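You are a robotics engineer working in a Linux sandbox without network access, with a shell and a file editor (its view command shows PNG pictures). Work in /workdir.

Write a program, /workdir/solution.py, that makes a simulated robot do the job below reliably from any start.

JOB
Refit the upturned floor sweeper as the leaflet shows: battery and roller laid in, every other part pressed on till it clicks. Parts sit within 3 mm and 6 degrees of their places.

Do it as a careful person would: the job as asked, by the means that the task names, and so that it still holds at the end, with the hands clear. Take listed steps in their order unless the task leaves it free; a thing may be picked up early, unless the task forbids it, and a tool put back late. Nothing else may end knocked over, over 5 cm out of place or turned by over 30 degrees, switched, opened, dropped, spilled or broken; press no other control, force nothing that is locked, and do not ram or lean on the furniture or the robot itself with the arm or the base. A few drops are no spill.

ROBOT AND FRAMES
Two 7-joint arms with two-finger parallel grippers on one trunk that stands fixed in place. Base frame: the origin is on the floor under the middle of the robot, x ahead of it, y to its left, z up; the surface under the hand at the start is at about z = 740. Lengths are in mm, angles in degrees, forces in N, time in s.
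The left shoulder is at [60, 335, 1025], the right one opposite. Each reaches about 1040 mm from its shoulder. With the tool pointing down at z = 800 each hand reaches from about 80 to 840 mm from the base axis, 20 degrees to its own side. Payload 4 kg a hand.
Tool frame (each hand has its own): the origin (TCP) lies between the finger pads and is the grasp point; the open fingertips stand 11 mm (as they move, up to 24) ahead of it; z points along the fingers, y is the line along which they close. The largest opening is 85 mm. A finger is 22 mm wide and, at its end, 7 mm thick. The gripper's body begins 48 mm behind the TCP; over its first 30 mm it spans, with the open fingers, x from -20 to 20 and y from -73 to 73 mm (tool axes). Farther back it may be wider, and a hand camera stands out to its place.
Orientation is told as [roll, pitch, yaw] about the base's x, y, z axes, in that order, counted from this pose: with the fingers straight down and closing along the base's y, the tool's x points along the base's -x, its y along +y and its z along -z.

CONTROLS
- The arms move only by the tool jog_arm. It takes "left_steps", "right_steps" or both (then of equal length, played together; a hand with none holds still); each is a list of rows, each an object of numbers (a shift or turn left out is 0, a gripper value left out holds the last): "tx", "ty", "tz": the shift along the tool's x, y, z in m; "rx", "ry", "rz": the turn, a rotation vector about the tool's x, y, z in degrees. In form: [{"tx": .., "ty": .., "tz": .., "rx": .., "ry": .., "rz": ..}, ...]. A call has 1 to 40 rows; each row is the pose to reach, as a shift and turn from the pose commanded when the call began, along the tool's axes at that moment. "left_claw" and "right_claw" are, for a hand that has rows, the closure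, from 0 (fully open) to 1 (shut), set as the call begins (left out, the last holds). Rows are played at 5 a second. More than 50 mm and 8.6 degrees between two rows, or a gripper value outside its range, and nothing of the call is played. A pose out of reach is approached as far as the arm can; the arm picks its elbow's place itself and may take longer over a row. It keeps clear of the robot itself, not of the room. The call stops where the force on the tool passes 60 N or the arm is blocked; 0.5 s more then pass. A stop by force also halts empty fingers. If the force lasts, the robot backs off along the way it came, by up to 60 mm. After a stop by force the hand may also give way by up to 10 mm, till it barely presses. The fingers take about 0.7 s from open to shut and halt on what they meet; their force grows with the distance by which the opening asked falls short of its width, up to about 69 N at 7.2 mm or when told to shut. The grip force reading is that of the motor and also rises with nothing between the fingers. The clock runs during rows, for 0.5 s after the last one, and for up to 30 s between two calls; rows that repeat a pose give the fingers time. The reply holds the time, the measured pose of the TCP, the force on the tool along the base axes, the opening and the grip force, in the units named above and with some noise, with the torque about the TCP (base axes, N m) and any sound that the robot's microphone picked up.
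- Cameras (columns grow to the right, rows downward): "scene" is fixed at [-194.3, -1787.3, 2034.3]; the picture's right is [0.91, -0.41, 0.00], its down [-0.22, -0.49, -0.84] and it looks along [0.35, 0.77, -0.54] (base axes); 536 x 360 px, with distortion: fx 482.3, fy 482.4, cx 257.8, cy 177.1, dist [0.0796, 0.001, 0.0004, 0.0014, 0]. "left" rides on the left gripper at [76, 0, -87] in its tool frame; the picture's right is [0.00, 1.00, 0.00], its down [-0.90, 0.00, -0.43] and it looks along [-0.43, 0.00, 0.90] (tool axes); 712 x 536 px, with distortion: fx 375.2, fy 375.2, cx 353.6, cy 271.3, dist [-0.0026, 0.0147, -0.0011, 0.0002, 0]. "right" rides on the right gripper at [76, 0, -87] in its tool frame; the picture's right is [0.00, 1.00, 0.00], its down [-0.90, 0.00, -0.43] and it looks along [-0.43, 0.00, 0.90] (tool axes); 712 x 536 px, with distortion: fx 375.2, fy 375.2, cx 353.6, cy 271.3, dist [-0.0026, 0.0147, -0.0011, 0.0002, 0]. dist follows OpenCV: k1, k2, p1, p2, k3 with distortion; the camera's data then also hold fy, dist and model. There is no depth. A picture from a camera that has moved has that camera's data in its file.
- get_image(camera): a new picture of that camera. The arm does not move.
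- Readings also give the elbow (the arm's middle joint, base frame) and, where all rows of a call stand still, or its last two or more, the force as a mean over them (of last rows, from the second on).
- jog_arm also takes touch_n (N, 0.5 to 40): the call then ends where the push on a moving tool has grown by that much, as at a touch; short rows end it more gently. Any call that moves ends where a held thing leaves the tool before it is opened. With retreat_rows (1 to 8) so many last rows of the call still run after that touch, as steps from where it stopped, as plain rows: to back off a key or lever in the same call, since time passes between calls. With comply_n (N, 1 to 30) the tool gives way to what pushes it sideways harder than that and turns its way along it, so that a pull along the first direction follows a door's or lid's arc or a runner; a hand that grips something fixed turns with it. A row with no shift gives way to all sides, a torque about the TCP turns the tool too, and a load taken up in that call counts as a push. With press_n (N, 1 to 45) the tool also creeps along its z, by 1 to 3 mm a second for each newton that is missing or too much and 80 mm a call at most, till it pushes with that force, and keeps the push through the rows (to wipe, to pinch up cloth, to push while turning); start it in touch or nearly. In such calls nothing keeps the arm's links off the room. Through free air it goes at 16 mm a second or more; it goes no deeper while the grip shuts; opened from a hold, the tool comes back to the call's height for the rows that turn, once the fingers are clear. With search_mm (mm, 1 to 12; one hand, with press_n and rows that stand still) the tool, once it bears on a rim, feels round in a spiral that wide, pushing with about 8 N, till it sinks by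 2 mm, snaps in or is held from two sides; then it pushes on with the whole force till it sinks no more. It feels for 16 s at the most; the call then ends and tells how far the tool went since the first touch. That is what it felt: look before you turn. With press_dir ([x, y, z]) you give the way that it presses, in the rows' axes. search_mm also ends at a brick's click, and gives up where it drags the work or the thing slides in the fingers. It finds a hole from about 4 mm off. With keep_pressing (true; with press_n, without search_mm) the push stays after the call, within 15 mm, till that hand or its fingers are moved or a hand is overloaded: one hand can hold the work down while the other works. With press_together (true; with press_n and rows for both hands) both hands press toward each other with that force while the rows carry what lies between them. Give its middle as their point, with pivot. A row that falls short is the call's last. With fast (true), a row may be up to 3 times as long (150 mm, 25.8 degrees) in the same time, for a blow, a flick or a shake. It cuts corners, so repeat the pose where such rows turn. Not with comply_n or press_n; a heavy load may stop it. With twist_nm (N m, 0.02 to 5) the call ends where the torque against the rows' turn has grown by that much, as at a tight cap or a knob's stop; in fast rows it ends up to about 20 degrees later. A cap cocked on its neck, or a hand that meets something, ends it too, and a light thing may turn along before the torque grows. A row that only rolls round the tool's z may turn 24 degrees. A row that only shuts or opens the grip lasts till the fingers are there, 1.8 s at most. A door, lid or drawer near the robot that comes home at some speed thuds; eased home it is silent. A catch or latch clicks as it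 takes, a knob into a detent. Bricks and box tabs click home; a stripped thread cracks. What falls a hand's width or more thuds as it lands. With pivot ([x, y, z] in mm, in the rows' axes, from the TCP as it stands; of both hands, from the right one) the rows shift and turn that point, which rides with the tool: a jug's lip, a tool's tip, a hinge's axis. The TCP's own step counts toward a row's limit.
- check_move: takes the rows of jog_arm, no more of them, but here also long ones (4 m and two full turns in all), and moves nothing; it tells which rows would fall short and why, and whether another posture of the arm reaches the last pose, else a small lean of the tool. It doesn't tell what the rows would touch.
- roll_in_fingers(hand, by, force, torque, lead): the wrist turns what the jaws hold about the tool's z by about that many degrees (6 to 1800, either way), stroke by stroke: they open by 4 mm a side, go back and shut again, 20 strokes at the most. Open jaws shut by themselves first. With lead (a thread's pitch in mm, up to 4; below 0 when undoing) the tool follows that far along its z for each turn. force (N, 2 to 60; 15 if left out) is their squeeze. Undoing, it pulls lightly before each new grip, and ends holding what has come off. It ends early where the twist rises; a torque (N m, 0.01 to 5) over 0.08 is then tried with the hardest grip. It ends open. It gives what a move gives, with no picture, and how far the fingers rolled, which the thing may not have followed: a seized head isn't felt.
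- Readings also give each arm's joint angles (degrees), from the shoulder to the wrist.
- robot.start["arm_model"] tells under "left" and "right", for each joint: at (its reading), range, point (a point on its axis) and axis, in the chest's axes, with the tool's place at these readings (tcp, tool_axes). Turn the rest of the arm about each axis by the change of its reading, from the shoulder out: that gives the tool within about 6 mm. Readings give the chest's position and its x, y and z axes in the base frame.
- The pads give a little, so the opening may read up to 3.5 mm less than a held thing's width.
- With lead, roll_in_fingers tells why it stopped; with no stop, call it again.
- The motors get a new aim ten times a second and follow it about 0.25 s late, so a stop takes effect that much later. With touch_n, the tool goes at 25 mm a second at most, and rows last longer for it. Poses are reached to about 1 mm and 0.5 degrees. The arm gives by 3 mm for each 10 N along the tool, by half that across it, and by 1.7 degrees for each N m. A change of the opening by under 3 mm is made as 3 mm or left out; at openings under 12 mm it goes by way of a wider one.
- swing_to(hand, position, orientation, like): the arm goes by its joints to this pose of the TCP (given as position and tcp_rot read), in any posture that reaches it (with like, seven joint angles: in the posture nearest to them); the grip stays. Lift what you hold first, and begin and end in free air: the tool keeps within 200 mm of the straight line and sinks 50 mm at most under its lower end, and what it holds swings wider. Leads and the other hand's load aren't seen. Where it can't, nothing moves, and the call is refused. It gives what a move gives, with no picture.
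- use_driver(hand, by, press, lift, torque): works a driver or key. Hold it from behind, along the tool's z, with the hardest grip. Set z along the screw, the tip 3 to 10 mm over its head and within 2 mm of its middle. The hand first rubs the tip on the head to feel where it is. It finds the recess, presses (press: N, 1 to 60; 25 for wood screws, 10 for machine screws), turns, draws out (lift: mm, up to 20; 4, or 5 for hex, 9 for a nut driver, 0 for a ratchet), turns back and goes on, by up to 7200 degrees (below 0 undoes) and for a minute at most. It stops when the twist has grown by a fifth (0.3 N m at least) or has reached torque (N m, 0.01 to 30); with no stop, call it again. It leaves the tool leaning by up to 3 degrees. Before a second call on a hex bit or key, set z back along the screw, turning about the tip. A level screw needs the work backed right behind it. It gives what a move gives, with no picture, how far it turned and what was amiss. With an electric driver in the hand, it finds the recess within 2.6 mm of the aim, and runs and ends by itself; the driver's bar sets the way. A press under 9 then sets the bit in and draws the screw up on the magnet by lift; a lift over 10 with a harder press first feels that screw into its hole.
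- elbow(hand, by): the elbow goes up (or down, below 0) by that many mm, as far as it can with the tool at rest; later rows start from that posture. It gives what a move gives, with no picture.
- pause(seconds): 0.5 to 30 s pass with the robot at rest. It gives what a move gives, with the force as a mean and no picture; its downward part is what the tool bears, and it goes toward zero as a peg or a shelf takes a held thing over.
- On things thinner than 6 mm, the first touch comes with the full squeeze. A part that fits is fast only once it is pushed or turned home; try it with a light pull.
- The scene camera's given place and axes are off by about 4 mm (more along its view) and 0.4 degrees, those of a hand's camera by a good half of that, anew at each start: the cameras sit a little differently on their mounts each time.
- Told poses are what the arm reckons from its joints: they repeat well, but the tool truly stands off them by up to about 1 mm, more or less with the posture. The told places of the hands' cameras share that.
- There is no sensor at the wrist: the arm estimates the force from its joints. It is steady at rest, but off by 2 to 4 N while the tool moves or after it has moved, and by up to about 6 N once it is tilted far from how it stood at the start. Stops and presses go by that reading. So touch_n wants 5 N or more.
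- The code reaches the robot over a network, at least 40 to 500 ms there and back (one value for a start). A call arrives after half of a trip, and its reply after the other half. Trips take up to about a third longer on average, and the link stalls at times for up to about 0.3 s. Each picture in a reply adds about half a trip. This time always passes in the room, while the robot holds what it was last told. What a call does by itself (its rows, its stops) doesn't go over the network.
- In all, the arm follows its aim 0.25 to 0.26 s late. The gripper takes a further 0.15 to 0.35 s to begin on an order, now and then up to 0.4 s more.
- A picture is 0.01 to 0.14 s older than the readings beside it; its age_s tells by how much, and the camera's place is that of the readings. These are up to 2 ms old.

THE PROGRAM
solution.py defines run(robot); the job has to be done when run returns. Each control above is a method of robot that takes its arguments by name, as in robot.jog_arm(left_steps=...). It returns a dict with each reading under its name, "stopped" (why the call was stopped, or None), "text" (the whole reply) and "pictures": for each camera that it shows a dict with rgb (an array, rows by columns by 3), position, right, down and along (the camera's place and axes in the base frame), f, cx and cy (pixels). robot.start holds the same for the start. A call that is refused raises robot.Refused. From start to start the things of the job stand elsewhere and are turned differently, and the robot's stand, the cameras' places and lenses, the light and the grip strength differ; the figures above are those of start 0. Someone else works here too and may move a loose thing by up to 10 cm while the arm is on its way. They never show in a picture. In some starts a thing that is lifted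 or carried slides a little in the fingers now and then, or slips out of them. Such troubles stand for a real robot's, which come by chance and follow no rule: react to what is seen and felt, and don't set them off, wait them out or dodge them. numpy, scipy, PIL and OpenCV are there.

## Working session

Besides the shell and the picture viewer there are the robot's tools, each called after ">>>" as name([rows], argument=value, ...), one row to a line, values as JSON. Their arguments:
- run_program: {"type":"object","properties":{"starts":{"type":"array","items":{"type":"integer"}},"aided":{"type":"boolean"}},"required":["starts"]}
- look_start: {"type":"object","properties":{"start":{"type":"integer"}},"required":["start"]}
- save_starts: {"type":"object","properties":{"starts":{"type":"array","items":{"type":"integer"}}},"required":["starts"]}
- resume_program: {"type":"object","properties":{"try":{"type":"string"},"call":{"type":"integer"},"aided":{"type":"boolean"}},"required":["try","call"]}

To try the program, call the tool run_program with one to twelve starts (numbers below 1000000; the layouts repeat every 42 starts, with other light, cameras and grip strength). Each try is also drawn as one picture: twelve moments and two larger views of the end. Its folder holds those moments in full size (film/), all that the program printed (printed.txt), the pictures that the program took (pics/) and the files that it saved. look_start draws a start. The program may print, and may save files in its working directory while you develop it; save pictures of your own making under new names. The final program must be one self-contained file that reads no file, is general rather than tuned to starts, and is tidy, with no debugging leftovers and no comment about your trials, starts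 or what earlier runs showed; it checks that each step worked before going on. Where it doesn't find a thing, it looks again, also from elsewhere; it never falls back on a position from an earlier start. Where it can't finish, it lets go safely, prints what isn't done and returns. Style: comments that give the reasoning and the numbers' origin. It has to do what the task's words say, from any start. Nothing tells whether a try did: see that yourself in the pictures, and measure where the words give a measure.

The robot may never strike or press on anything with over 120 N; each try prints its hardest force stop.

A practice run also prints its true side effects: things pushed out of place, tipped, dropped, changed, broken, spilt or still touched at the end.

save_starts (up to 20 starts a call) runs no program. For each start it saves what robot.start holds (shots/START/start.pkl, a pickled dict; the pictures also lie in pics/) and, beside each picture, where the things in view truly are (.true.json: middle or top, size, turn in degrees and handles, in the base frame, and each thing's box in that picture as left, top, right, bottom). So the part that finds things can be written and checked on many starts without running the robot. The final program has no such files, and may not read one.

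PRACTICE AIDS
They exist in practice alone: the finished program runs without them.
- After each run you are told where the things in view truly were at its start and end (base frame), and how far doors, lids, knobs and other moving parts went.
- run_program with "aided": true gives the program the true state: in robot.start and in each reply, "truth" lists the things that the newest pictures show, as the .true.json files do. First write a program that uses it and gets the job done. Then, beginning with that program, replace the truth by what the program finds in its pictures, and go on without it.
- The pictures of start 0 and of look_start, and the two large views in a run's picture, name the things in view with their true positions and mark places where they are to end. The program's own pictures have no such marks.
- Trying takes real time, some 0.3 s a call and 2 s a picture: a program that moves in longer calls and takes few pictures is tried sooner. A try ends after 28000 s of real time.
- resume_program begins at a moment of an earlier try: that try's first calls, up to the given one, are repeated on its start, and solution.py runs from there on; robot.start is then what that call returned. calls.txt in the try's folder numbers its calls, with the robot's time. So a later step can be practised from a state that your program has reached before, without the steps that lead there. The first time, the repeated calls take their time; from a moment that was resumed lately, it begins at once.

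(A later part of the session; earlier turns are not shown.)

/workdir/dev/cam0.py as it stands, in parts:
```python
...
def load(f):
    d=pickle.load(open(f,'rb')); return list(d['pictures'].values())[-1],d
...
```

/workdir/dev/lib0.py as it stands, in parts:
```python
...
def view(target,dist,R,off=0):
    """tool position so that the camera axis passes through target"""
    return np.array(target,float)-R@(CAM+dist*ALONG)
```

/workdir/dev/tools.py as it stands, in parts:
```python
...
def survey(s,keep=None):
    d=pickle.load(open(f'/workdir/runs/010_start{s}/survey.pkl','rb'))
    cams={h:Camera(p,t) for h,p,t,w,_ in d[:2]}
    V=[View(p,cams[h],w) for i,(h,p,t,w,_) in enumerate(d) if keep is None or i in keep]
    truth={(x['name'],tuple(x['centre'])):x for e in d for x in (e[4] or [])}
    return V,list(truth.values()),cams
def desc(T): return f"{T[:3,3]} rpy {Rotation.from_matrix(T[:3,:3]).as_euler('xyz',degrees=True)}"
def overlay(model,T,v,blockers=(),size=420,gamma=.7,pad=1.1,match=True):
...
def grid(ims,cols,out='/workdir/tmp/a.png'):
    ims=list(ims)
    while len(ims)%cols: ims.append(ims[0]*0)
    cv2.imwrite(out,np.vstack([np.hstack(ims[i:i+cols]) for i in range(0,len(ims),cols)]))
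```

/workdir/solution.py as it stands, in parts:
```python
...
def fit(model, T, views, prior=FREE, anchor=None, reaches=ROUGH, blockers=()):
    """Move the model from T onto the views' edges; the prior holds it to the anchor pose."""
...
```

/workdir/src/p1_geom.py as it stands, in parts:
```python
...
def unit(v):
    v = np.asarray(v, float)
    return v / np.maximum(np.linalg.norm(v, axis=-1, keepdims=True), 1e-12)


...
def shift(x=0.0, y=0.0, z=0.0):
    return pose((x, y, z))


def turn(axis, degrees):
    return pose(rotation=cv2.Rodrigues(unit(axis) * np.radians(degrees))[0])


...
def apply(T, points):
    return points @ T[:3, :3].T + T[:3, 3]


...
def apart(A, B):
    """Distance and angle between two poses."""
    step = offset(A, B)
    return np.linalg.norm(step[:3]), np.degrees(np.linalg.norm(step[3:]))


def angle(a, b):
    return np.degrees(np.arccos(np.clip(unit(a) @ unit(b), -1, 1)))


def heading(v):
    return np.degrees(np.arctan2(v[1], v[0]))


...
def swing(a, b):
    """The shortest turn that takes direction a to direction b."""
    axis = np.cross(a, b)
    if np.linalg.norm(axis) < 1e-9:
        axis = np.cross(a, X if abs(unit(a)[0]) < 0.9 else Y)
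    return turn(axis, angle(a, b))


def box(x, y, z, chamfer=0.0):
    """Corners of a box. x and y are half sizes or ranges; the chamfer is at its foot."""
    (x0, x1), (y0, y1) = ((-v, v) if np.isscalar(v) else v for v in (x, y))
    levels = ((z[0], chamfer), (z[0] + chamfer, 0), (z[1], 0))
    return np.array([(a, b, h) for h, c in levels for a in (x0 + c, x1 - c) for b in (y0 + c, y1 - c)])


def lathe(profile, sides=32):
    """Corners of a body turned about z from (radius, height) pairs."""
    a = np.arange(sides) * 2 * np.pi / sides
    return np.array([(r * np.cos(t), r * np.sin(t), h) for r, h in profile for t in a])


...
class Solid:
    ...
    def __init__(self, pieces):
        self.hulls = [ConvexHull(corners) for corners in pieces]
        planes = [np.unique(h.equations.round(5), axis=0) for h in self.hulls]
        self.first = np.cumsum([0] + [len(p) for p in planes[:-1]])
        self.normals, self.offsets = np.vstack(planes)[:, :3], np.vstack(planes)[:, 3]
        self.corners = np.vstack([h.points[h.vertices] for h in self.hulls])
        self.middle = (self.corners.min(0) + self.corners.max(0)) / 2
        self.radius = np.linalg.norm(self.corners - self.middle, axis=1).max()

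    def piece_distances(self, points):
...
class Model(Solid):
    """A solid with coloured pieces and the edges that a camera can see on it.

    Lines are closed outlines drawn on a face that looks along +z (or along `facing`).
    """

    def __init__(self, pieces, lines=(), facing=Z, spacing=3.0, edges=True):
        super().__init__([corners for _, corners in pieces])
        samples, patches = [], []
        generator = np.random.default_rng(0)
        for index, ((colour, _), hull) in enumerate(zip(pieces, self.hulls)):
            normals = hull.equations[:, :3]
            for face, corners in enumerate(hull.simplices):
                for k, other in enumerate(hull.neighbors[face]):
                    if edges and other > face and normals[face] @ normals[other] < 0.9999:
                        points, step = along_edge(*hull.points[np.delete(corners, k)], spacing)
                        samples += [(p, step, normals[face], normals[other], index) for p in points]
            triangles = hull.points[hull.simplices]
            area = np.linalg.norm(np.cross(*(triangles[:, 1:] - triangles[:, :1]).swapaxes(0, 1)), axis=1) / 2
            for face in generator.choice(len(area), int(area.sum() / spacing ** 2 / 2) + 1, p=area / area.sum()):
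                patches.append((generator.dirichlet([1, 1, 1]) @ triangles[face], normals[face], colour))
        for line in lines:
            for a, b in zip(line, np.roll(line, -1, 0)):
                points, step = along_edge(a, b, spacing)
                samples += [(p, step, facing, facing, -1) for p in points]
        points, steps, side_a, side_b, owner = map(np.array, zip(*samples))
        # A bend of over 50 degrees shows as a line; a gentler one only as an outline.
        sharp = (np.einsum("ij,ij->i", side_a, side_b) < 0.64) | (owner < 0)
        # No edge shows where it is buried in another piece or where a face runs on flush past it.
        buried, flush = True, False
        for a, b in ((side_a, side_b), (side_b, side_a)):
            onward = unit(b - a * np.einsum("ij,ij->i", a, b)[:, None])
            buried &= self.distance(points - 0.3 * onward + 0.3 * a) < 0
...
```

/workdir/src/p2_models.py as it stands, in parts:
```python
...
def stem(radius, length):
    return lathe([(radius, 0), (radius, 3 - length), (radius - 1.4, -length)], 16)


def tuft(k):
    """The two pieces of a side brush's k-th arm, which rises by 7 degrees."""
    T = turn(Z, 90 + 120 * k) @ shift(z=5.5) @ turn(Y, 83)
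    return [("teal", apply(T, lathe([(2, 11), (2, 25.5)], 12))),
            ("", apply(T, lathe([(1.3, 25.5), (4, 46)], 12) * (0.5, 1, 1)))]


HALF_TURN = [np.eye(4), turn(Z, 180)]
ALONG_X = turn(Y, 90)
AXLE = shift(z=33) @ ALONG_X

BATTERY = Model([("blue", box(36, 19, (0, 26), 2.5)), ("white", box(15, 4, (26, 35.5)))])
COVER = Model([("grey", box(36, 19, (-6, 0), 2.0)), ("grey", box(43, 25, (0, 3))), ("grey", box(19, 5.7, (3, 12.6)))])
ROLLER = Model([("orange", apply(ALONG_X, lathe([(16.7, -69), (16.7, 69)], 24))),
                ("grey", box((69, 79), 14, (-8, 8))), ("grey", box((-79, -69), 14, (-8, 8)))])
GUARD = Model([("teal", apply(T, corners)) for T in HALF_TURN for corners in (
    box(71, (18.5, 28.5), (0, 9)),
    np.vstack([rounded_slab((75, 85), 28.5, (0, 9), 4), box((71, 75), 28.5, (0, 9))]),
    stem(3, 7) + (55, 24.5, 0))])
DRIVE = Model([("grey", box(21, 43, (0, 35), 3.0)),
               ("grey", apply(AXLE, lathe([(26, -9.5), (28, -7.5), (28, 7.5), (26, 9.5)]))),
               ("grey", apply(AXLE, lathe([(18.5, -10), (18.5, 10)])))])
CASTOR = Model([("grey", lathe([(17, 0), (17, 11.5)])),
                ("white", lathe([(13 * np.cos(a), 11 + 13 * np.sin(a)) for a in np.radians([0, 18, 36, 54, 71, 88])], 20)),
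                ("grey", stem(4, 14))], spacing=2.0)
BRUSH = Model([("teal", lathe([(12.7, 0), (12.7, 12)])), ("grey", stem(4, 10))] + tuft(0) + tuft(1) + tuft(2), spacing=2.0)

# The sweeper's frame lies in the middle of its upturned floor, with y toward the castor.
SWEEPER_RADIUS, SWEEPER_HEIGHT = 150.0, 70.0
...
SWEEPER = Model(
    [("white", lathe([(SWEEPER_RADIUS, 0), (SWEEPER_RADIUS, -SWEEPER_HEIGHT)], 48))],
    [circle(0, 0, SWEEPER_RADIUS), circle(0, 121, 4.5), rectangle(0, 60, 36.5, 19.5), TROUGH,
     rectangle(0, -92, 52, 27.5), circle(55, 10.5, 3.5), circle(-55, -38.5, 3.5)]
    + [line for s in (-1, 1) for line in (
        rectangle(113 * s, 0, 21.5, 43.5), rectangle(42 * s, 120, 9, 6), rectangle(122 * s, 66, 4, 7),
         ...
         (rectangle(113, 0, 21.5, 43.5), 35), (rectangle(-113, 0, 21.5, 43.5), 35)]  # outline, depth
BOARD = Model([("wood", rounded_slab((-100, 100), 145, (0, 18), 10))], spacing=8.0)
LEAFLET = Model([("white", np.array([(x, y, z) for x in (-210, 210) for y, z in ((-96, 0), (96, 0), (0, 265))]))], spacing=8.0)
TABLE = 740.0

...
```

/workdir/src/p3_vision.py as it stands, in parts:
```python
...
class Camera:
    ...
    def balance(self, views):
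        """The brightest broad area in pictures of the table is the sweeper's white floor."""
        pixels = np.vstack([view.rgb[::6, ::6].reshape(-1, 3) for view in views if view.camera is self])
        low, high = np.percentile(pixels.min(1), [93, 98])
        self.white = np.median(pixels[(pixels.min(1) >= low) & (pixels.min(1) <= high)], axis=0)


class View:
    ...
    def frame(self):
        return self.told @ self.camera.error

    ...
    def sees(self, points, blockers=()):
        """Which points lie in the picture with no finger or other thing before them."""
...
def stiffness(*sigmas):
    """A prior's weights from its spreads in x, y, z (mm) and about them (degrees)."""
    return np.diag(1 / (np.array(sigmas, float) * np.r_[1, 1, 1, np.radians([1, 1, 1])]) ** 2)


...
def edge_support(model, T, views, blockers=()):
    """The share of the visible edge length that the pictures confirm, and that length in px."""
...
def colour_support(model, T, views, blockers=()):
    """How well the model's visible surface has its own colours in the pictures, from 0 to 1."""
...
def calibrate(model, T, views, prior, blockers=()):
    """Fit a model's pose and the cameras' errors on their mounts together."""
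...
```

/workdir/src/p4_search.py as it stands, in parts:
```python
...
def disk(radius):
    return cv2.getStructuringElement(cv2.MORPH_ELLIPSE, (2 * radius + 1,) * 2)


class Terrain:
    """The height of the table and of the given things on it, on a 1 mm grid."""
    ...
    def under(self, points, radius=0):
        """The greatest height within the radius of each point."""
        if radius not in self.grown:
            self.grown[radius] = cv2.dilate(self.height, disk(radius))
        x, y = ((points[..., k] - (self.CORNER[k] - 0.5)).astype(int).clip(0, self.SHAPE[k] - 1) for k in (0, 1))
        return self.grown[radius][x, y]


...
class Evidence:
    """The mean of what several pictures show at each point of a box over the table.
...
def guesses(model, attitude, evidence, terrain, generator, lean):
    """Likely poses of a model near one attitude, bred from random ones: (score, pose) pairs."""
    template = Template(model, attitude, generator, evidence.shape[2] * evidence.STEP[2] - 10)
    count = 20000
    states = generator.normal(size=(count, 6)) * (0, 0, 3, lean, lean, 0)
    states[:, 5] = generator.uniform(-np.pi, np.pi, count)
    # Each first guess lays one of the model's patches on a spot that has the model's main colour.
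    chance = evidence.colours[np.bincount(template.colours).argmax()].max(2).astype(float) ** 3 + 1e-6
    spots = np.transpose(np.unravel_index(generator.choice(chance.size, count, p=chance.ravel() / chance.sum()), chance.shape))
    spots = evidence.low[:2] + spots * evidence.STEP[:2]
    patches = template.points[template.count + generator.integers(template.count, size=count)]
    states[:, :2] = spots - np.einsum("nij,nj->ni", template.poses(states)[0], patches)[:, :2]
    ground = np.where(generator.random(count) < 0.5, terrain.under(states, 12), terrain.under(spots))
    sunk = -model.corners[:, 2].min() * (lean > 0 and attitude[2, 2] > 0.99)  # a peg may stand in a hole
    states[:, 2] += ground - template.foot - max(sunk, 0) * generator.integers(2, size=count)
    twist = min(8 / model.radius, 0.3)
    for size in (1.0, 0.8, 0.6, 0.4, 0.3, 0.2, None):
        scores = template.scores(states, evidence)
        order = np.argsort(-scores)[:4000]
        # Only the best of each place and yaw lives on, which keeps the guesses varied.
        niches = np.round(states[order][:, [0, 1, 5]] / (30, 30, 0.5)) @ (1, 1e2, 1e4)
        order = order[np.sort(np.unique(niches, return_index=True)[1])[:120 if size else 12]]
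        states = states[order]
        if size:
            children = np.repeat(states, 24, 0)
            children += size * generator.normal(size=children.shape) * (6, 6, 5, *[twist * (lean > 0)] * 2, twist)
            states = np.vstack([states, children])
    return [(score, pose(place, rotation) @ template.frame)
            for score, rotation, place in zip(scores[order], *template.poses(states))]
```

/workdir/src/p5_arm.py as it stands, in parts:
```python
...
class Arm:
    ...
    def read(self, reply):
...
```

```bash
cd /workdir && cat >> src/p4_search.py <<'EOF'


def attitudes(model):
    """Ways a model may lie: with each of a cube's 26 directions up, faces first, less its twins."""
    ups = []
    for up in sorted(itertools.product((0, 1, -1), repeat=3), key=lambda v: np.abs(v).sum())[1:]:
        if all(angle(twin[:3, :3] @ up, other) > 20 for twin in model.twins for other in ups):
            ups.append(up)
    return [swing(up, Z) for up in ups]


def nearest_twin(model, T, goal):
    return min((T @ twin for twin in model.twins), key=lambda twin: apart(twin, goal)[1])


def closest_views(views, point, blockers, count=5):
    seeing = [view for view in views if view.sees(point[None], blockers)[0]]
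    return sorted(seeing, key=lambda view: np.linalg.norm(view.frame[:3, 3] - point))[:count]


def rating(model, T, views, blockers):
    """How well the pictures bear a pose out, from 0 to 1."""
    return 0.75 * edge_support(model, T, views, blockers)[0] + 0.25 * colour_support(model, T, views, blockers)


def rests(model, T, terrain):
    """Whether a model touches the ground without sinking into it. Its pegs may stand in holes."""
    points = apply(T, model.patches)
    gaps = points[:, 2] - terrain.under(points, -2)
    body = (model.patches[:, 2] > 0) | (T[2, 2] < 0.95)
    return gaps[body].min() > -4 and (points[:, 2] - terrain.under(points, 3)).min() < 4


def search(model, evidence, known, ways, lean):
    """The poses of a model that the pictures bear out, best first, as (rating, pose) pairs."""
    terrain, generator = Terrain(known), np.random.default_rng(1)
    ranked = sorted((guess for way in ways for guess in guesses(model, way, evidence, terrain, generator, lean)),
                    key=lambda guess: -guess[0])
    prior = stiffness(10, 10, 5, 8, 8, 10) if lean else stiffness(10, 10, 0.5, 0.2, 0.2, 10)
    tried, found = [], []
    for _, T in ranked:
        if len(tried) == 14:
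            break
        if any(np.all(np.less(apart(nearest_twin(model, T, other), other), (8, 12))) for other in tried):
            continue
        tried.append(T)
        if not lean:
            T[2, 3] = TABLE - model.corners[:, 2].min()
        views = closest_views(evidence.views, apply(T, model.middle), known)
        T = fit(model, T, views, prior, blockers=known)
        if rests(model, T, terrain):
            found.append((rating(model, T, views, known), T))
    return sorted(found, key=lambda pair: -pair[0])
EOF
python - <<'EOF'
s=open('/workdir/src/p4_search.py').read()
s=s.replace('''        """The greatest height within the radius of each point."""
        if radius not in self.grown:
            self.grown[radius] = cv2.dilate(self.height, disk(radius))''','''        """The greatest height within the radius of each point; the least, for a radius below 0."""
        if radius not in self.grown:
            self.grown[radius] = (cv2.dilate if radius > 0 else cv2.erode)(self.height, disk(abs(radius)))''')
open('/workdir/src/p4_search.py','w').write(s)
s=open('/workdir/src/p1_geom.py').read()
s=s.replace('''    Lines are closed outlines drawn on a face that looks along +z (or along `facing`).
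    """

    def __init__(self, pieces, lines=(), facing=Z, spacing=3.0, edges=True):
        super().__init__([corners for _, corners in pieces])
''','''    Twins are the turns that leave its shape as it is. Lines are closed outlines drawn on its top.
    """

    def __init__(self, pieces, twins, lines=(), spacing=3.0, edges=True):
        super().__init__([corners for _, corners in pieces])
        self.twins = twins
''').replace("(p, step, facing, facing, -1)","(p, step, Z, Z, -1)")
open('/workdir/src/p1_geom.py','w').write(s)
s=open('/workdir/src/p2_models.py').read()
s=s.replace('''HALF_TURN = [np.eye(4), turn(Z, 180)]
''','''def turns(count, axis=Z):
    return [turn(axis, 360 * k / count) for k in range(count)]


''')
s=s.replace('''("white", box(15, 4, (26, 35.5)))])''','''("white", box(15, 4, (26, 35.5)))], turns(2))''')
s=s.replace('''("grey", box(43, 25, (0, 3))), ("grey", box(19, 5.7, (3, 12.6)))])''','''("grey", box(43, 25, (0, 3))),
               ("grey", box(19, 5.7, (3, 12.6)))], turns(2))''')
s=s.replace('''("grey", box((-79, -69), 14, (-8, 8)))])''','''("grey", box((-79, -69), 14, (-8, 8)))],
               [a @ b for a in turns(2) for b in turns(2, X)])''')
s=s.replace("for T in HALF_TURN for corners","for T in turns(2) for corners").replace("stem(3, 7) + (55, 24.5, 0))])","stem(3, 7) + (55, 24.5, 0))], turns(2))")
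s=s.replace("lathe([(18.5, -10), (18.5, 10)])))])","lathe([(18.5, -10), (18.5, 10)])))], turns(2))")
s=s.replace('''("grey", stem(4, 14))], spacing=2.0)''','''("grey", stem(4, 14))], turns(24), spacing=2.0)''')
s=s.replace('''("grey", stem(4, 10))] + tuft(0) + tuft(1) + tuft(2), spacing=2.0)''','''("grey", stem(4, 10))] + tuft(0) + tuft(1) + tuft(2),
              turns(3), spacing=2.0)''')
s=s.replace('''-SWEEPER_HEIGHT)], 48))],
''','''-SWEEPER_HEIGHT)], 48))], turns(1),
''')
s=s.replace("145, (0, 18), 10))], spacing=8.0)","145, (0, 18), 10))], turns(2), spacing=8.0)")
s=s.replace("(0, 265))]))], spacing=8.0)","(0, 265))]))],\n                turns(2), spacing=8.0)")
open('/workdir/src/p2_models.py','w').write(s)
EOF
cat > dev/t14.py <<'EOF'
exec(open('/workdir/dev/tools.py').read())
ref=pickle.load(open('tmp/ref.pkl','rb'))
M={'battery pack':BATTERY,'brush roller':ROLLER,'roller guard':GUARD,'side brush':BRUSH,'drive unit':DRIVE,'battery cover':COVER,'ball castor':CASTOR}
def show(name,m,found,R):
    out=''
    for r,T in found[:5]:
        d=min(((np.linalg.norm(apply(T,m.middle)-apply(B,m.middle)),apart(nearest_twin(m,T,B),B)[1]) for n,B in R if n.endswith(name)),default=(0,0))
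        out+=f' {r:.2f}'+('*' if d[0]<3 and d[1]<9 else f'({d[0]:.0f},{d[1]:.0f})')
    return out
for s in map(int,sys.argv[1:]):
    V,truth,cams=survey(s); R=ref[s][0]
    for c in cams.values(): c.balance(V)
    t=time.time()
    E=Evidence(V,(260,-720,734),(1020,720,830))
    f=search(SWEEPER,E,[],[np.eye(4)],0); print(s,'sweeper',show('sweeper',SWEEPER,f,R))
    S=calibrate(SWEEPER,f[0][1],V,stiffness(30,30,.5,.2,.2,10)); known=[(SWEEPER,S)]
    E=Evidence(V,(260,-720,734),(1020,720,830))
    f=search(BOARD,E,known,[np.eye(4)],0); print('  board',show('board',BOARD,f,R))
    known+=[(BOARD,T) for n,T in R if n.endswith('board')]
    for n,m in M.items():
        t1=time.time(); w=attitudes(m)
        f=search(m,E,known,w,0.15); print('  ',n,len(w),show(n,m,f,R),round(time.time()-t1,1))
        known+=[(m,T) for nn,T in R if nn==n]
EOF
python dev/t14.py 13 27 30
```

```text
Traceback (most recent call last):
  File "/workdir/dev/t14.py", line 15, in <module>
    f=search(SWEEPER,E,[],[np.eye(4)],0); print(s,'sweeper',show('sweeper',SWEEPER,f,R))
  File "/workdir/src/p4_search.py", line 226, in search
    if rests(model, T, terrain):
       ~~~~~^^^^^^^^^^^^^^^^^^^
  File "/workdir/src/p4_search.py", line 206, in rests
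    return gaps[body].min() > -4 and (points[:, 2] - terrain.under(points, 3)).min() < 4
           ~~~~~~~~~~~~~~^^
ValueError: zero-size array to reduction operation minimum which has no identity
```

```bash
cd /workdir && python - <<'EOF'
s=open('/workdir/src/p4_search.py').read()
s=s.replace('''    gaps = points[:, 2] - terrain.under(points, -2)
    body = (model.patches[:, 2] > 0) | (T[2, 2] < 0.95)
    return gaps[body].min() > -4 and (points[:, 2] - terrain.under(points, 3)).min() < 4
''','''    sunk = (terrain.under(points, -2) - points[:, 2]).max()
    return sunk < 4 + model.peg * (T[2, 2] > 0.95) and (points[:, 2] - terrain.under(points, 3)).min() < 4
''')
s=s.replace('''    sunk = -model.corners[:, 2].min() * (lean > 0 and attitude[2, 2] > 0.99)  # a peg may stand in a hole
    states[:, 2] += ground - template.foot - max(sunk, 0) * generator.integers(2, size=count)
''','''    in_hole = generator.integers(2, size=count) * (attitude[2, 2] > 0.99)
    states[:, 2] += ground - template.foot - model.peg * in_hole
''')
open('/workdir/src/p4_search.py','w').write(s)
s=open('/workdir/src/p1_geom.py').read()
s=s.replace('''    Twins are the turns that leave its shape as it is. Lines are closed outlines drawn on its top.
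''','''    Twins are the turns that leave its shape as it is. Lines are closed outlines drawn on its top.
    A peg is the length under its origin that can stand in a hole.
''').replace("lines=(), spacing=3.0, edges=True)","lines=(), peg=0.0, spacing=3.0, edges=True)").replace("self.twins = twins","self.twins, self.peg = twins, peg")
open('/workdir/src/p1_geom.py','w').write(s)
s=open('/workdir/src/p2_models.py').read()
s=s.replace("(3, 12.6)))], turns(2))","(3, 12.6)))], turns(2), peg=6)").replace("(55, 24.5, 0))], turns(2))","(55, 24.5, 0))], turns(2), peg=7)").replace("turns(24), spacing","turns(24), peg=14, spacing").replace("turns(3), spacing","turns(3), peg=10, spacing")
open('/workdir/src/p2_models.py','w').write(s)
EOF
python dev/t14.py 13 27 30
```

```text
13 sweeper  0.62* 0.37(2,92) 0.34(2,21) 0.34(2,83) 0.33(2,148)
  board  0.85* 0.85* 0.71*
   battery pack 14  0.76* 0.76* 0.76* 0.75* 2.1Traceback (most recent call last):
  File "/workdir/dev/t14.py", line 22, in <module>
    f=search(m,E,known,w,0.15); print('  ',n,len(w),show(n,m,f,R),round(time.time()-t1,1))
  File "/workdir/src/p4_search.py", line 211, in search
    ranked = sorted((guess for way in ways for guess in guesses(model, way, evidence, terrain, generator, lean)),
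                    key=lambda guess: -guess[0])
  File "/workdir/src/p4_search.py", line 211, in <genexpr>
    ranked = sorted((guess for way in ways for guess in guesses(model, way, evidence, terrain, generator, lean)),
                                                        ~~~~~~~^^^^^^^^^^^^^^^^^^^^^^^^^^^^^^^^^^^^^^^^^^^^^^^^
  File "/workdir/src/p4_search.py", line 149, in guesses
    template = Template(model, attitude, generator, evidence.shape[2] * evidence.STEP[2] - 10)
  File "/workdir/src/p4_search.py", line 122, in __init__
    edges = some(edges[abs(unit(steps[edges])[:, 2]) < 0.95], model.points)
  File "/workdir/src/p4_search.py", line 118, in some
    return generator.choice(index, count, replace=len(index) < count)
           ~~~~~~~~~~~~~~~~^^^^^^^^^^^^^^^^^^^^^^^^^^^^^^^^^^^^^^^^^^
  File "numpy/random/_generator.pyx", line 869, in numpy.random._generator.Generator.choice
ValueError: a cannot be empty unless no samples are taken
```

```bash
cd /workdir && python - <<'EOF'
s=open('/workdir/src/p4_search.py').read()
s=s.replace('''    """Ways a model may lie: with each of a cube's 26 directions up, faces first, less its twins."""''','''    """Ways a model may lie: a cube's 26 directions up, faces first, less twins and towers."""''')
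s=s.replace('''        if all(angle(twin[:3, :3] @ up, other) > 20 for twin in model.twins for other in ups):''','''        low = np.ptp(model.corners @ unit(up)) < 110
        if low and all(angle(twin[:3, :3] @ up, other) > 20 for twin in model.twins for other in ups):''')
open('/workdir/src/p4_search.py','w').write(s)
EOF
python dev/t14.py 13 27 30
```

```text
13 sweeper  0.62* 0.37(2,92) 0.34(2,21) 0.34(2,83) 0.33(2,148)
  board  0.85* 0.85* 0.71*
   battery pack 14  0.76* 0.76* 0.76* 0.75* 2.2
   brush roller 3  0.76* 0.73(1,57) 0.73(1,57) 0.72(1,46) 0.72(1,59) 1.2
   roller guard 5  0.83* 0.83* 0.83* 0.83* 0.79(5,179) 1.7
   side brush 14  0.78(17,1) 0.78(17,1) 0.78* 0.73(17,1) 0.72(17,1) 2.3
   drive unit 14  0.80* 0.00(283,98) 2.2
   battery cover 14  0.35(179,89) 2.2
   ball castor 5  0.65* 0.64* 0.64* 0.56(2,38) 0.56(2,38) 1.9
27 sweeper  0.69* 0.45(1,180) 0.41(1,91) 0.39(1,11) 0.38(1,27)
  board  0.83* 0.82* 0.81* 0.81* 0.64(16,0)
   battery pack 14  0.75* 0.75* 0.55(1,157) 2.0
   brush roller 3  0.78* 0.78* 0.78* 0.72(1,59) 0.70(1,73) 1.1
   roller guard 5  0.87* 0.83(6,180) 0.83(6,180) 0.83(6,180) 0.75(3,9) 1.5
   side brush 14  0.80* 0.79* 0.79(17,1) 0.79(17,2) 0.79(17,1) 2.4
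   drive unit 14  0.78* 0.78* 0.77* 0.73* 0.73* 2.4
   battery cover 14  0.76* 0.72* 2.1
   ball castor 5  0.72* 0.71* 0.71* 0.62(3,15) 1.5
30 sweeper Traceback (most recent call last):
  File "/workdir/dev/t14.py", line 16, in <module>
    S=calibrate(SWEEPER,f[0][1],V,stiffness(30,30,.5,.2,.2,10)); known=[(SWEEPER,S)]
                        ~^^^
IndexError: list index out of range
```

```bash
cd /workdir && sed -i 's/        if rests(model, T, terrain):/        if not lean or rests(model, T, terrain):/' src/p4_search.py && cat > dev/t15.py <<'EOF'
exec(open('/workdir/dev/tools.py').read())
ref=pickle.load(open('tmp/ref.pkl','rb'))
s=int(sys.argv[1]); V,truth,cams=survey(s); R=ref[s][0]
for h,c in cams.items(): c.balance(V); c.error=ref[s][1][h]
E=Evidence(V,(260,-720,734),(1020,720,830))
known=[(SWEEPER,R[0][1])]+[(BOARD,T) for n,T in R if n.endswith('board')]
ter=Terrain(known); gen=np.random.default_rng(1)
for n,m in(('drive unit',DRIVE),('battery cover',COVER)):
    g=sorted([(sc,i,T) for i,w in enumerate(attitudes(m)) for sc,T in guesses(m,w,E,ter,gen,.15)],key=lambda a:-a[0])
    print(n,[desc(T) for nn,T in R if nn==n])
    for k,(sc,i,T) in enumerate(g):
        d=min((apart(nearest_twin(m,T,B),B) for nn,B in R if nn==n))
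        if k<12 or (d[0]<10 and d[1]<20): print('  ',k,round(float(sc),2),i,apply(T,m.middle).round(),np.round(d))
EOF
python dev/t15.py 13
```

```text
drive unit ['[400.62 242.61 778.23] rpy [ -0.21  89.29 150.61]', '[ 625.05 -361.83  776.26] rpy [ -82.36   89.13 -135.36]']
   0 1.67 0 [534.  97. 806.] [201.  98.]
   1 1.66 0 [ 534. -126.  807.] [255.  90.]
   2 1.58 0 [ 534. -127.  806.] [249. 101.]
   3 1.58 1 [535. 111. 800.] [206.  81.]
   4 1.58 1 [ 537. -133.  787.] [256.  83.]
   5 1.57 0 [534.  96. 807.] [201. 100.]
   6 1.52 0 [ 626. -272.  764.] [107. 104.]
   7 1.48 3 [376. 256. 780.] [5. 6.]
   8 1.47 1 [539. 100. 790.] [200. 109.]
   9 1.47 5 [538. 104. 796.] [196. 111.]
   10 1.46 3 [376. 254. 778.] [6. 9.]
   11 1.42 3 [375. 253. 778.] [5. 8.]
   14 1.39 3 [373. 258. 778.] [3. 9.]
   23 1.33 3 [ 644. -387.  776.] [2. 3.]
   36 1.3 3 [ 646. -386.  776.] [2. 6.]
   38 1.3 13 [375. 262. 771.] [ 7. 10.]
   41 1.29 13 [375. 262. 769.] [10. 13.]
   42 1.29 3 [ 643. -386.  776.] [1. 2.]
battery cover ['[ 626.25 -273.86  757.49] rpy [ -1.61   0.25 -86.33]']
   0 2.0 0 [ 624. -273.  763.] [3. 5.]
   1 1.94 4 [ 626. -275.  764.] [3. 7.]
   2 1.83 0 [ 625. -274.  765.] [5. 6.]
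   3 1.73 1 [ 626. -275.  756.] [  2. 177.]
   4 1.65 4 [ 623. -274.  772.] [11. 32.]
   5 1.64 6 [ 624. -274.  769.] [ 9. 14.]
   6 1.64 1 [ 625. -273.  761.] [  7. 176.]
   7 1.61 4 [ 624. -273.  766.] [ 7. 24.]
   8 1.6 0 [ 627. -273.  766.] [6. 9.]
   9 1.6 5 [ 627. -272.  757.] [  3. 159.]
   10 1.53 4 [534. 101. 806.] [387.  89.]
   11 1.53 1 [ 625. -272.  760.] [  6. 171.]
```

```bash
cd /workdir && python - <<'EOF'
s=open('/workdir/src/p4_search.py').read()
a=s.index('def rating('); 
s=s[:a]+'''def rests(model, T, terrain, slack):
    """Whether a model touches the ground without sinking into it. Its pegs may stand in holes."""
    points = apply(T, model.patches)
    sunk = (terrain.under(points, -slack) - points[:, 2]).max() - model.peg * (T[2, 2] > 0.95)
    return sunk < slack and (points[:, 2] - terrain.under(points, slack)).min() < slack


def rating(model, T, views, blockers):
    """How well the pictures bear a pose out, from 0 to 1."""
    return 0.75 * edge_support(model, T, views, blockers)[0] + 0.25 * colour_support(model, T, views, blockers)


def merit(model, T, views, blockers):
    """Among rival poses at one place, the true one explains the most edge length."""
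    share, length = edge_support(model, T, views, blockers)
    return (share - 0.35) * length


def search(model, evidence, known, lean):
    """The poses of a model that the pictures bear out, one for each place: (rating, pose), best first."""
    terrain, generator = Terrain(known), np.random.default_rng(1)
    ranked = sorted((guess for way in (attitudes(model) if lean else [np.eye(4)])
                     for guess in guesses(model, way, evidence, terrain, generator, lean)), key=lambda guess: -guess[0])
    places = []
    for _, T in ranked:
        if not lean:
            T[2, 3] = TABLE - model.corners[:, 2].min()
        if rests(model, T, terrain, 9):
            rivals = next((p for p in places if np.linalg.norm(apply(T, model.middle) - apply(p[0], model.middle)) < 25), None)
            if rivals is None:
                places.append([T])
            elif all(apart(nearest_twin(model, T, other), other)[1] > 12 for other in rivals):
                rivals.append(T)
    prior = stiffness(10, 10, 5, 8, 8, 10) if lean else stiffness(10, 10, 0.5, 0.2, 0.2, 10)
    found = []
    for rivals in places[:8]:
        views = closest_views(evidence.views, apply(rivals[0], model.middle) + 5 * Z, known)
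        fits = [fit(model, T, views, prior, blockers=known) for T in rivals[:8]]
        fits = [T for T in fits if not lean or rests(model, T, terrain, 4)]
        if fits:
            T = max(fits, key=lambda T: merit(model, T, views, known))
            found.append((rating(model, T, views, known), T))
    return sorted(found, key=lambda pair: -pair[0])
'''
open('/workdir/src/p4_search.py','w').write(s)
s=open('/workdir/dev/t14.py').read()
s=s.replace("np.linalg.norm(apply(T,m.middle)-apply(B,m.middle)),apart(nearest_twin(m,T,B),B)[1])","apart(nearest_twin(m,T,B),B)").replace("min(((apart","min((apart").replace(",[np.eye(4)],0)",",0)").replace("known,w,0.15","known,0.15").replace("found[:5]","found[:4]")
open('/workdir/dev/t14.py','w').write(s)
EOF
grep -n "d=min" dev/t14.py; (python dev/t14.py 2 3 5 7 10 13 > tmp/o1.txt 2>&1 &  python dev/t14.py 14 17 22 27 29 30 > tmp/o2.txt 2>&1; wait); cat tmp/o1.txt tmp/o2.txt
```

```text
7:        d=min((apart(nearest_twin(m,T,B),B) for n,B in R if n.endswith(name)),default=(0,0))
2 sweeper  0.57(4,0)
  board  0.85* 0.80*
   battery pack 14  0.82(3,0) 0.47(11,20) 5.1
   brush roller 3  0.82(3,0) 1.2
   roller guard 5  2.0
   side brush 14  0.81(3,0) 0.62(14,176) 0.40(16,77) 0.29(142,99) 7.4
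   drive unit 14  0.74(3,0) 0.43(10,29) 0.29(198,91) 0.00(193,89) 6.0
   battery cover 14  0.50(22,48) 0.48(21,52) 0.45(198,91) 0.43(392,158) 6.8
   ball castor 5  0.33(589,106) 0.33(295,66) 0.29(265,138) 0.00(399,109) 1.7
3 sweeper  0.59* 0.28(32,13)
  board  0.81* 0.81*
   battery pack 14  0.76* 4.0
   brush roller 3  0.75* 0.55(18,85) 1.8
   roller guard 5  0.85* 0.82(8,179) 0.50(33,179) 2.6
   side brush 14  0.81* 0.78* 0.64(16,179) 0.63(16,177) 7.4
   drive unit 14  0.75* 0.74* 0.29(254,102) 0.24(389,124) 5.5
   battery cover 14  0.80* 0.75* 0.37(157,136) 0.35(367,140) 6.0
   ball castor 5  0.60* 0.36(266,119) 2.3
5 sweeper  0.60*
  board  0.86* 0.80* 0.65(34,0) 0.63(36,0)
   battery pack 14  0.77* 0.74* 4.2
   brush roller 3  0.79(0,12) 0.54(18,3) 1.9
   roller guard 5  0.88* 0.58(32,0) 0.57(31,0) 0.41(37,94) 3.3
   side brush 14  0.81* 0.78* 0.44(14,84) 0.19(133,143) 6.3
   drive unit 14  0.77* 0.74* 0.41(22,93) 0.34(253,99) 6.0
   battery cover 14  0.78* 0.78* 0.42(364,171) 0.25(253,86) 6.6
   ball castor 5  0.71* 0.00(342,132) 0.00(377,132) 2.4
7 sweeper  0.54(4,1)
  board  0.68(3,0) 0.67(3,0) 0.57(30,1) 0.54(40,0)
   battery pack 14  0.36(44,143) 0.26(21,54) 0.07(56,68) 5.5
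   brush roller 3  1.3
   roller guard 5  0.88(4,0) 0.68(14,0) 0.40(37,113) 2.2
   side brush 14  0.72(4,0) 0.58(14,178) 5.6
   drive unit 14  0.44(237,80) 0.43(34,50) 0.41(33,51) 0.39(211,120) 5.2
   battery cover 14  0.75* 0.75* 0.34(366,86) 0.30(273,94) 6.4
   ball castor 5  0.65(4,7) 2.0
10 sweeper  0.46(4,1)
  board  0.84* 0.77* 0.68(34,0)
   battery pack 14  0.79* 3.9
   brush roller 3  0.81* 1.8
   roller guard 5  0.84* 0.66(16,180) 0.48(38,94) 0.36(45,50) 3.5
   side brush 14  0.81* 0.79* 0.66(16,179) 0.65(15,179) 7.0
   drive unit 14  0.78* 0.71* 0.20(192,68) 0.16(304,98) 4.9
   battery cover 14  0.74* 0.48(373,169) 0.35(254,115) 0.25(240,140) 6.2
   ball castor 5  0.70(2,15) 0.00(407,59) 1.9
13 sweeper  0.62*
  board  0.85* 0.71*
   battery pack 14  0.76* 0.34(39,88) 4.8
   brush roller 3  0.76* 1.4
   roller guard 5  0.83* 0.54(34,1) 3.2
   side brush 14  0.78* 0.73* 0.60(16,179) 0.35(13,76) 7.4
   drive unit 14  0.80* 0.61* 0.29(33,118) 0.27(243,98) 5.0
   battery cover 14  0.72* 0.61(178,154) 0.41(27,109) 0.41(387,96) 6.0
   ball castor 5  0.65* 0.00(443,8) 1.8
14 sweeper  0.53*
  board  0.78* 0.76* 0.64(34,0) 0.61(38,0)
   battery pack 14  0.74* 0.16(58,110) 4.9
   brush roller 3  0.79* 1.7
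   roller guard 5  0.82* 0.51(39,180) 0.43(44,83) 2.7
   side brush 14  0.78* 0.73* 0.62(13,171) 5.9
   drive unit 14  0.71* 0.52(38,173) 0.49(200,88) 0.41(34,44) 8.4
   battery cover 14  0.73* 0.43(357,88) 0.32(235,116) 0.31(262,117) 6.1
   ball castor 5  0.67* 2.6
17 sweeper  0.50* 0.28(28,17)
  board  0.77* 0.74* 0.58(32,0) 0.58(25,0)
   battery pack 14  0.70* 0.31(51,105) 4.4
   brush roller 3  0.78* 1.6
   roller guard 5  0.84* 0.73(2,13) 0.64(18,180) 0.57(32,1) 3.1
   side brush 14  0.77* 0.72* 0.63(17,174) 0.38(121,69) 6.2
   drive unit 14  0.73* 0.68* 0.60(184,108) 0.48(36,180) 5.7
   battery cover 14  0.76* 0.75* 0.45(385,92) 0.21(290,119) 4.6
   ball castor 5  0.61* 0.37(413,124) 2.6
22 sweeper  0.64*
  board  0.79* 0.78* 0.57(26,0) 0.56(37,0)
   battery pack 14  0.78* 0.38(25,44) 4.1
   brush roller 3  0.80* 1.2
   roller guard 5  0.81* 0.48(31,0) 0.37(33,74) 0.37(36,114) 2.6
   side brush 14  0.82* 0.77* 0.65(15,171) 0.60(18,176) 6.2
   drive unit 14  0.74* 0.65* 0.52(37,176) 0.39(163,106) 5.8
   battery cover 14  0.66* 0.45(374,90) 0.40(525,125) 0.30(415,85) 6.1
   ball castor 5  0.60(2,17) 0.00(419,133) 2.7
27 sweeper  0.69*
  board  0.83* 0.81* 0.58(31,0)
   battery pack 14  0.75* 0.17(50,153) 0.13(52,23) 5.1
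   brush roller 3  0.78* 0.47(31,4) 1.7
   roller guard 5  0.86* 0.59(24,0) 0.56(33,0) 3.1
   side brush 14  0.81* 0.79* 0.32(139,104) 7.1
   drive unit 14  0.78* 0.73* 0.23(50,86) 0.00(344,83) 5.2
   battery cover 14  0.75* 0.37(387,146) 0.28(281,112) 0.20(274,113) 5.7
   ball castor 5  0.71* 0.00(264,48) 0.00(351,137) 2.6
29 sweeper  0.51(4,1)
  board  0.81(4,0) 0.78(4,0) 0.59(31,0)
   battery pack 14  0.26(45,146) 4.1
   brush roller 3  1.0
   roller guard 5  2.0
   side brush 14  0.60(11,173) 0.54(15,178) 0.25(121,76) 6.7
   drive unit 14  0.42(33,54) 0.40(178,105) 5.1
   battery cover 14  0.66(3,3) 0.00(256,111) 0.00(383,156) 4.6
   ball castor 5  2.1
30 sweeper  0.57(6,0)
  board  0.79(5,0) 0.74(5,0)
   battery pack 14  4.7
   brush roller 3  1.2
   roller guard 5  0.82(5,0) 0.53(29,3) 2.2
   side brush 14  0.63(10,173) 0.62(11,176) 5.9
   drive unit 14  0.43(48,130) 0.11(411,91) 5.3
   battery cover 14  0.41(27,28) 0.31(422,92) 0.20(396,91) 0.00(380,127) 6.0
   ball castor 5  0.00(463,134) 1.6
```

```bash
cd /workdir && python - <<'EOF'
s=open('/workdir/src/p4_search.py').read()
a=s.index('def search('); 
s=s[:a]+'''def levelled(model, T):
    """The pose set flat on the table."""
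    return shift(*T[:2, 3], TABLE - model.corners[:, 2].min()) @ turn(Z, heading(T[:3, 0]))


def search(model, evidence, known, lean, count=1):
    """Poses of a model that the pictures bear out, one for each place: (rating, pose), best first."""
    terrain, generator = Terrain(known), np.random.default_rng(1)
    ranked = sorted((guess for way in (attitudes(model) if lean else [np.eye(4)])
                     for guess in guesses(model, way, evidence, terrain, generator, lean)), key=lambda guess: -guess[0])
    places = {}
    for _, T in ranked:
        T = T if lean else levelled(model, T)
        if rests(model, T, terrain, 9):
            spot = apply(T, model.middle)
            spot = next((p for p in places if np.linalg.norm(spot - p) < max(25, 0.7 * model.radius)), tuple(spot))
            if all(apart(nearest_twin(model, T, other), other)[1] > 12 or apart(T, other)[0] > 12
                   for other in places.setdefault(spot, [])):
                places[spot].append(T)
    prior = stiffness(10, 10, 5, 8, 8, 10) if lean else stiffness(10, 10, 0.1, 0.05, 0.05, 10)
    found = []
    for spot, rivals in list(places.items())[:10]:
        views = closest_views(evidence.views, spot + 5 * Z, known)
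        fits = [fit(model, T, views, prior, blockers=known) for T in rivals[:8]]
        fits = [T for T in fits if not lean or rests(model, T, terrain, 4)]
        if fits:
            T = max(fits, key=lambda T: merit(model, T, views, known))
            found.append((rating(model, T, views, known), T if lean else levelled(model, T)))
        if sum(rated > 0.7 for rated, _ in found) == count:
            break
    return sorted(found, key=lambda pair: -pair[0])
'''
open('/workdir/src/p4_search.py','w').write(s)
s=open('/workdir/src/p1_geom.py').read()
s=s.replace('''        self.middle = (self.corners.min(0) + self.corners.max(0)) / 2
        self.radius = np.linalg.norm(self.corners - self.middle, axis=1).max()
''','')
s=s.replace('''        self.twins, self.peg = twins, peg
''','''        self.twins, self.peg = twins, peg
        self.middle = apply(np.mean(twins, 0), (self.corners.min(0) + self.corners.max(0)) / 2)
        self.radius = np.linalg.norm(self.corners - self.middle, axis=1).max()
''')
open('/workdir/src/p1_geom.py','w').write(s)
s=open('/workdir/dev/t14.py').read()
s=s.replace("search(BOARD,E,known,0)","search(BOARD,E,known,0,2)").replace("known,0.15)","known,0.15,1+(m in(BRUSH,DRIVE)))").replace("print('  ',n,len(w),show(n,m,f,R),round(time.time()-t1,1))","print(' |',n.split()[1][:4],show(n,m,f,R),end='')").replace("; print(s,'sweeper',show('sweeper',SWEEPER,f,R))","; print('\\n',s,'sw',show('sweeper',SWEEPER,f,R),end='')").replace("print('  board',show('board',BOARD,f,R))","print(' | board',show('board',BOARD,f,R),end='')")
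s+="    print(' t',round(time.time()-t),end='')\n"
open('/workdir/dev/t14.py','w').write(s)
s=open('/workdir/dev/t9.py').read()
s=s.replace("m.middle","(m.corners.min(0)+m.corners.max(0))/2")
open('/workdir/dev/t9.py','w').write(s)
EOF
export OMP_NUM_THREADS=1; (python dev/t14.py 2 3 5 7 10 13 > tmp/o1.txt 2>&1 &  python dev/t14.py 14 17 22 27 29 30 > tmp/o2.txt 2>&1; wait); cat tmp/o1.txt tmp/o2.txt
```

```text
 2 sw  0.51* | board  0.85* 0.80* | pack  0.78* | roll  0.82* | guar  0.88* | brus  0.80* 0.78* | unit  0.75* 0.75* 0.40(192,97) | cove  0.75* | cast  0.34(265,123) 0.33(590,105) 0.00(503,98) 0.00(404,135) t 21
 3 sw  0.57* | board  0.80* 0.80* | pack  0.76* | roll  0.75* | guar  0.84* | brus  0.81* 0.78* | unit  0.75* 0.74* 0.00(260,111) 0.00(215,114) | cove  0.81* | cast  0.60* 0.36(266,119) 0.00(373,157) t 23
 5 sw  0.60* | board  0.85* 0.80* | pack  0.77* | roll  0.79* | guar  0.88* | brus  0.81* 0.78* | unit  0.77* 0.74* | cove  0.78* | cast  0.72* t 22
 7 sw  0.51* | board  0.69* 0.64* | pack  0.70* 0.18(72,123) | roll  0.75* | guar  0.86* | brus  0.78* 0.71* | unit  0.73* 0.67* 0.42(246,96) 0.00(221,116) | cove  0.77* | cast  0.64* t 22
 10 sw  0.45(4,0) | board  0.83* 0.77* | pack  0.79* | roll  0.82* | guar  0.84* | brus  0.81* 0.79* | unit  0.78* 0.72* 0.00(167,87) | cove  0.75* | cast  0.73* t 22
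 13 sw  0.61* | board  0.85* 0.71* | pack  0.76* | roll  0.76* | guar  0.82* | brus  0.76* 0.73* | unit  0.80* 0.63* 0.52(196,106) 0.49(252,95) | cove  0.75* | cast  0.65* t 23
 14 sw  0.52* | board  0.78* 0.76* | pack  0.74* | roll  0.79* | guar  0.82* | brus  0.78* 0.72* | unit  0.76* 0.71* 0.44(198,87) | cove  0.73* | cast  0.68* t 24
 17 sw  0.49* | board  0.74* 0.71* | pack  0.70* | roll  0.78* | guar  0.86* | brus  0.78* 0.72* | unit  0.73* 0.69* 0.54(140,96) 0.41(202,98) | cove  0.70(3,2) | cast  0.57* 0.00(296,154) t 24
 22 sw  0.63* | board  0.79* 0.75* | pack  0.79* | roll  0.80* | guar  0.81* | brus  0.82* 0.77* | unit  0.74* 0.46(158,119) 0.35(395,62) 0.25(171,126) | cove  0.36(524,124) 0.32(368,98) 0.27(264,113) 0.18(259,110) | cast  0.59(2,16) 0.19(19,112) 0.00(312,159) t 25
 27 sw  0.69* | board  0.83* 0.81* | pack  0.75* | roll  0.78* | guar  0.86* | brus  0.80* 0.78* | unit  0.78* 0.73* | cove  0.76* | cast  0.70* t 22
 29 sw  0.43* | board  0.81* 0.76* | pack  0.74* | roll  0.69* | guar  0.84* | brus  0.75* 0.74* | unit  0.72* 0.70* | cove  0.70* | cast  0.70* 0.17(31,106) t 23
 30 sw  0.46* | board  0.79* 0.74* | pack  0.72* | roll  0.80* | guar  0.81* | brus  0.79* 0.77* | unit  0.73* 0.65* 0.35(266,99) 0.27(243,139) | cove  0.74* | cast  0.73* t 23
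```

```bash
cd /workdir && export OMP_NUM_THREADS=1; cat > dev/t15.py <<'EOF'
exec(open('/workdir/dev/tools.py').read())
ref=pickle.load(open('tmp/ref.pkl','rb'))
M={'battery pack':BATTERY,'brush roller':ROLLER,'roller guard':GUARD,'side brush':BRUSH,'drive unit':DRIVE,'battery cover':COVER,'ball castor':CASTOR}
s=int(sys.argv[1]); V,truth,cams=survey(s); R=ref[s][0]
for h,c in cams.items(): c.balance(V); c.error=ref[s][1][h]
E=Evidence(V,(260,-720,734),(1020,720,830))
known=[(SWEEPER,R[0][1])]+[(BOARD,T) for n,T in R if n.endswith('board')]
ter=Terrain(known); gen=np.random.default_rng(1); ims=[]
for n in sys.argv[2:]:
    n=[k for k in M if n in k][0]; m=M[n]
    g=sorted([(sc,i,T) for i,w in enumerate(attitudes(m)) for sc,T in guesses(m,w,E,ter,gen,.15)],key=lambda a:-a[0])
    print(n,[(desc(T),rests(m,T,ter,4)) for nn,T in R if nn==n])
    c=0
    for k,(sc,i,T) in enumerate(g):
        d=min((apart(nearest_twin(m,T,B),B) for nn,B in R if nn==n))
        if k<3 or (d[0]<12 and d[1]<30 and c<6): c+=1; print('  ',k,round(float(sc),2),i,apply(T,m.middle).round(),np.round(d),rests(m,T,ter,9))
    for nn,T in R:
        if nn==n: ims+=[overlay(m,T,v,known,300,pad=2) for v in closest_views(V,apply(T,m.middle),known,4)]
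grid(ims,4)
EOF
python dev/t15.py 2 castor; python dev/t15.py 22 drive cover
```

```text
ball castor [('[797.89 328.98 760.24] rpy [169.48  42.96  29.03]', np.True_)]
   0 1.2 4 [ 483. -254.  790.] [665.  68.] False
   1 1.18 2 [552. 472. 752.] [281. 101.] True
   2 1.17 2 [ 615. -126.  793.] [493. 120.] False
drive unit [('[420.19 323.55 778.71] rpy [-22.8   89.16 160.94]', np.True_), ('[ 423.75 -124.11  780.12] rpy [-172.21   89.32   80.56]', np.True_)]
   0 1.74 0 [544. 226. 803.] [157. 111.] True
   1 1.69 0 [544. 225. 803.] [157. 110.] True
   2 1.66 0 [544. 224. 800.] [160. 118.] True
   5 1.47 3 [385. 318. 786.] [ 7. 17.] True
   14 1.34 3 [386. 315. 781.] [ 8. 16.] False
   60 1.17 3 [389. 321. 780.] [ 8. 16.] True
battery cover [('[ 654.19 -133.58  759.2 ] rpy [ -0.93   0.5  -90.3 ]', np.True_)]
   0 1.68 0 [ 654. -134.  759.] [3. 5.] True
   1 1.54 3 [549. 214. 840.] [369.  99.] True
   2 1.52 3 [555. 217. 821.] [366.  92.] True
   3 1.51 0 [ 655. -133.  761.] [ 2. 14.] True
   21 1.45 0 [ 654. -135.  760.] [ 3. 12.] True
   23 1.44 0 [ 655. -136.  760.] [4. 5.] True
```

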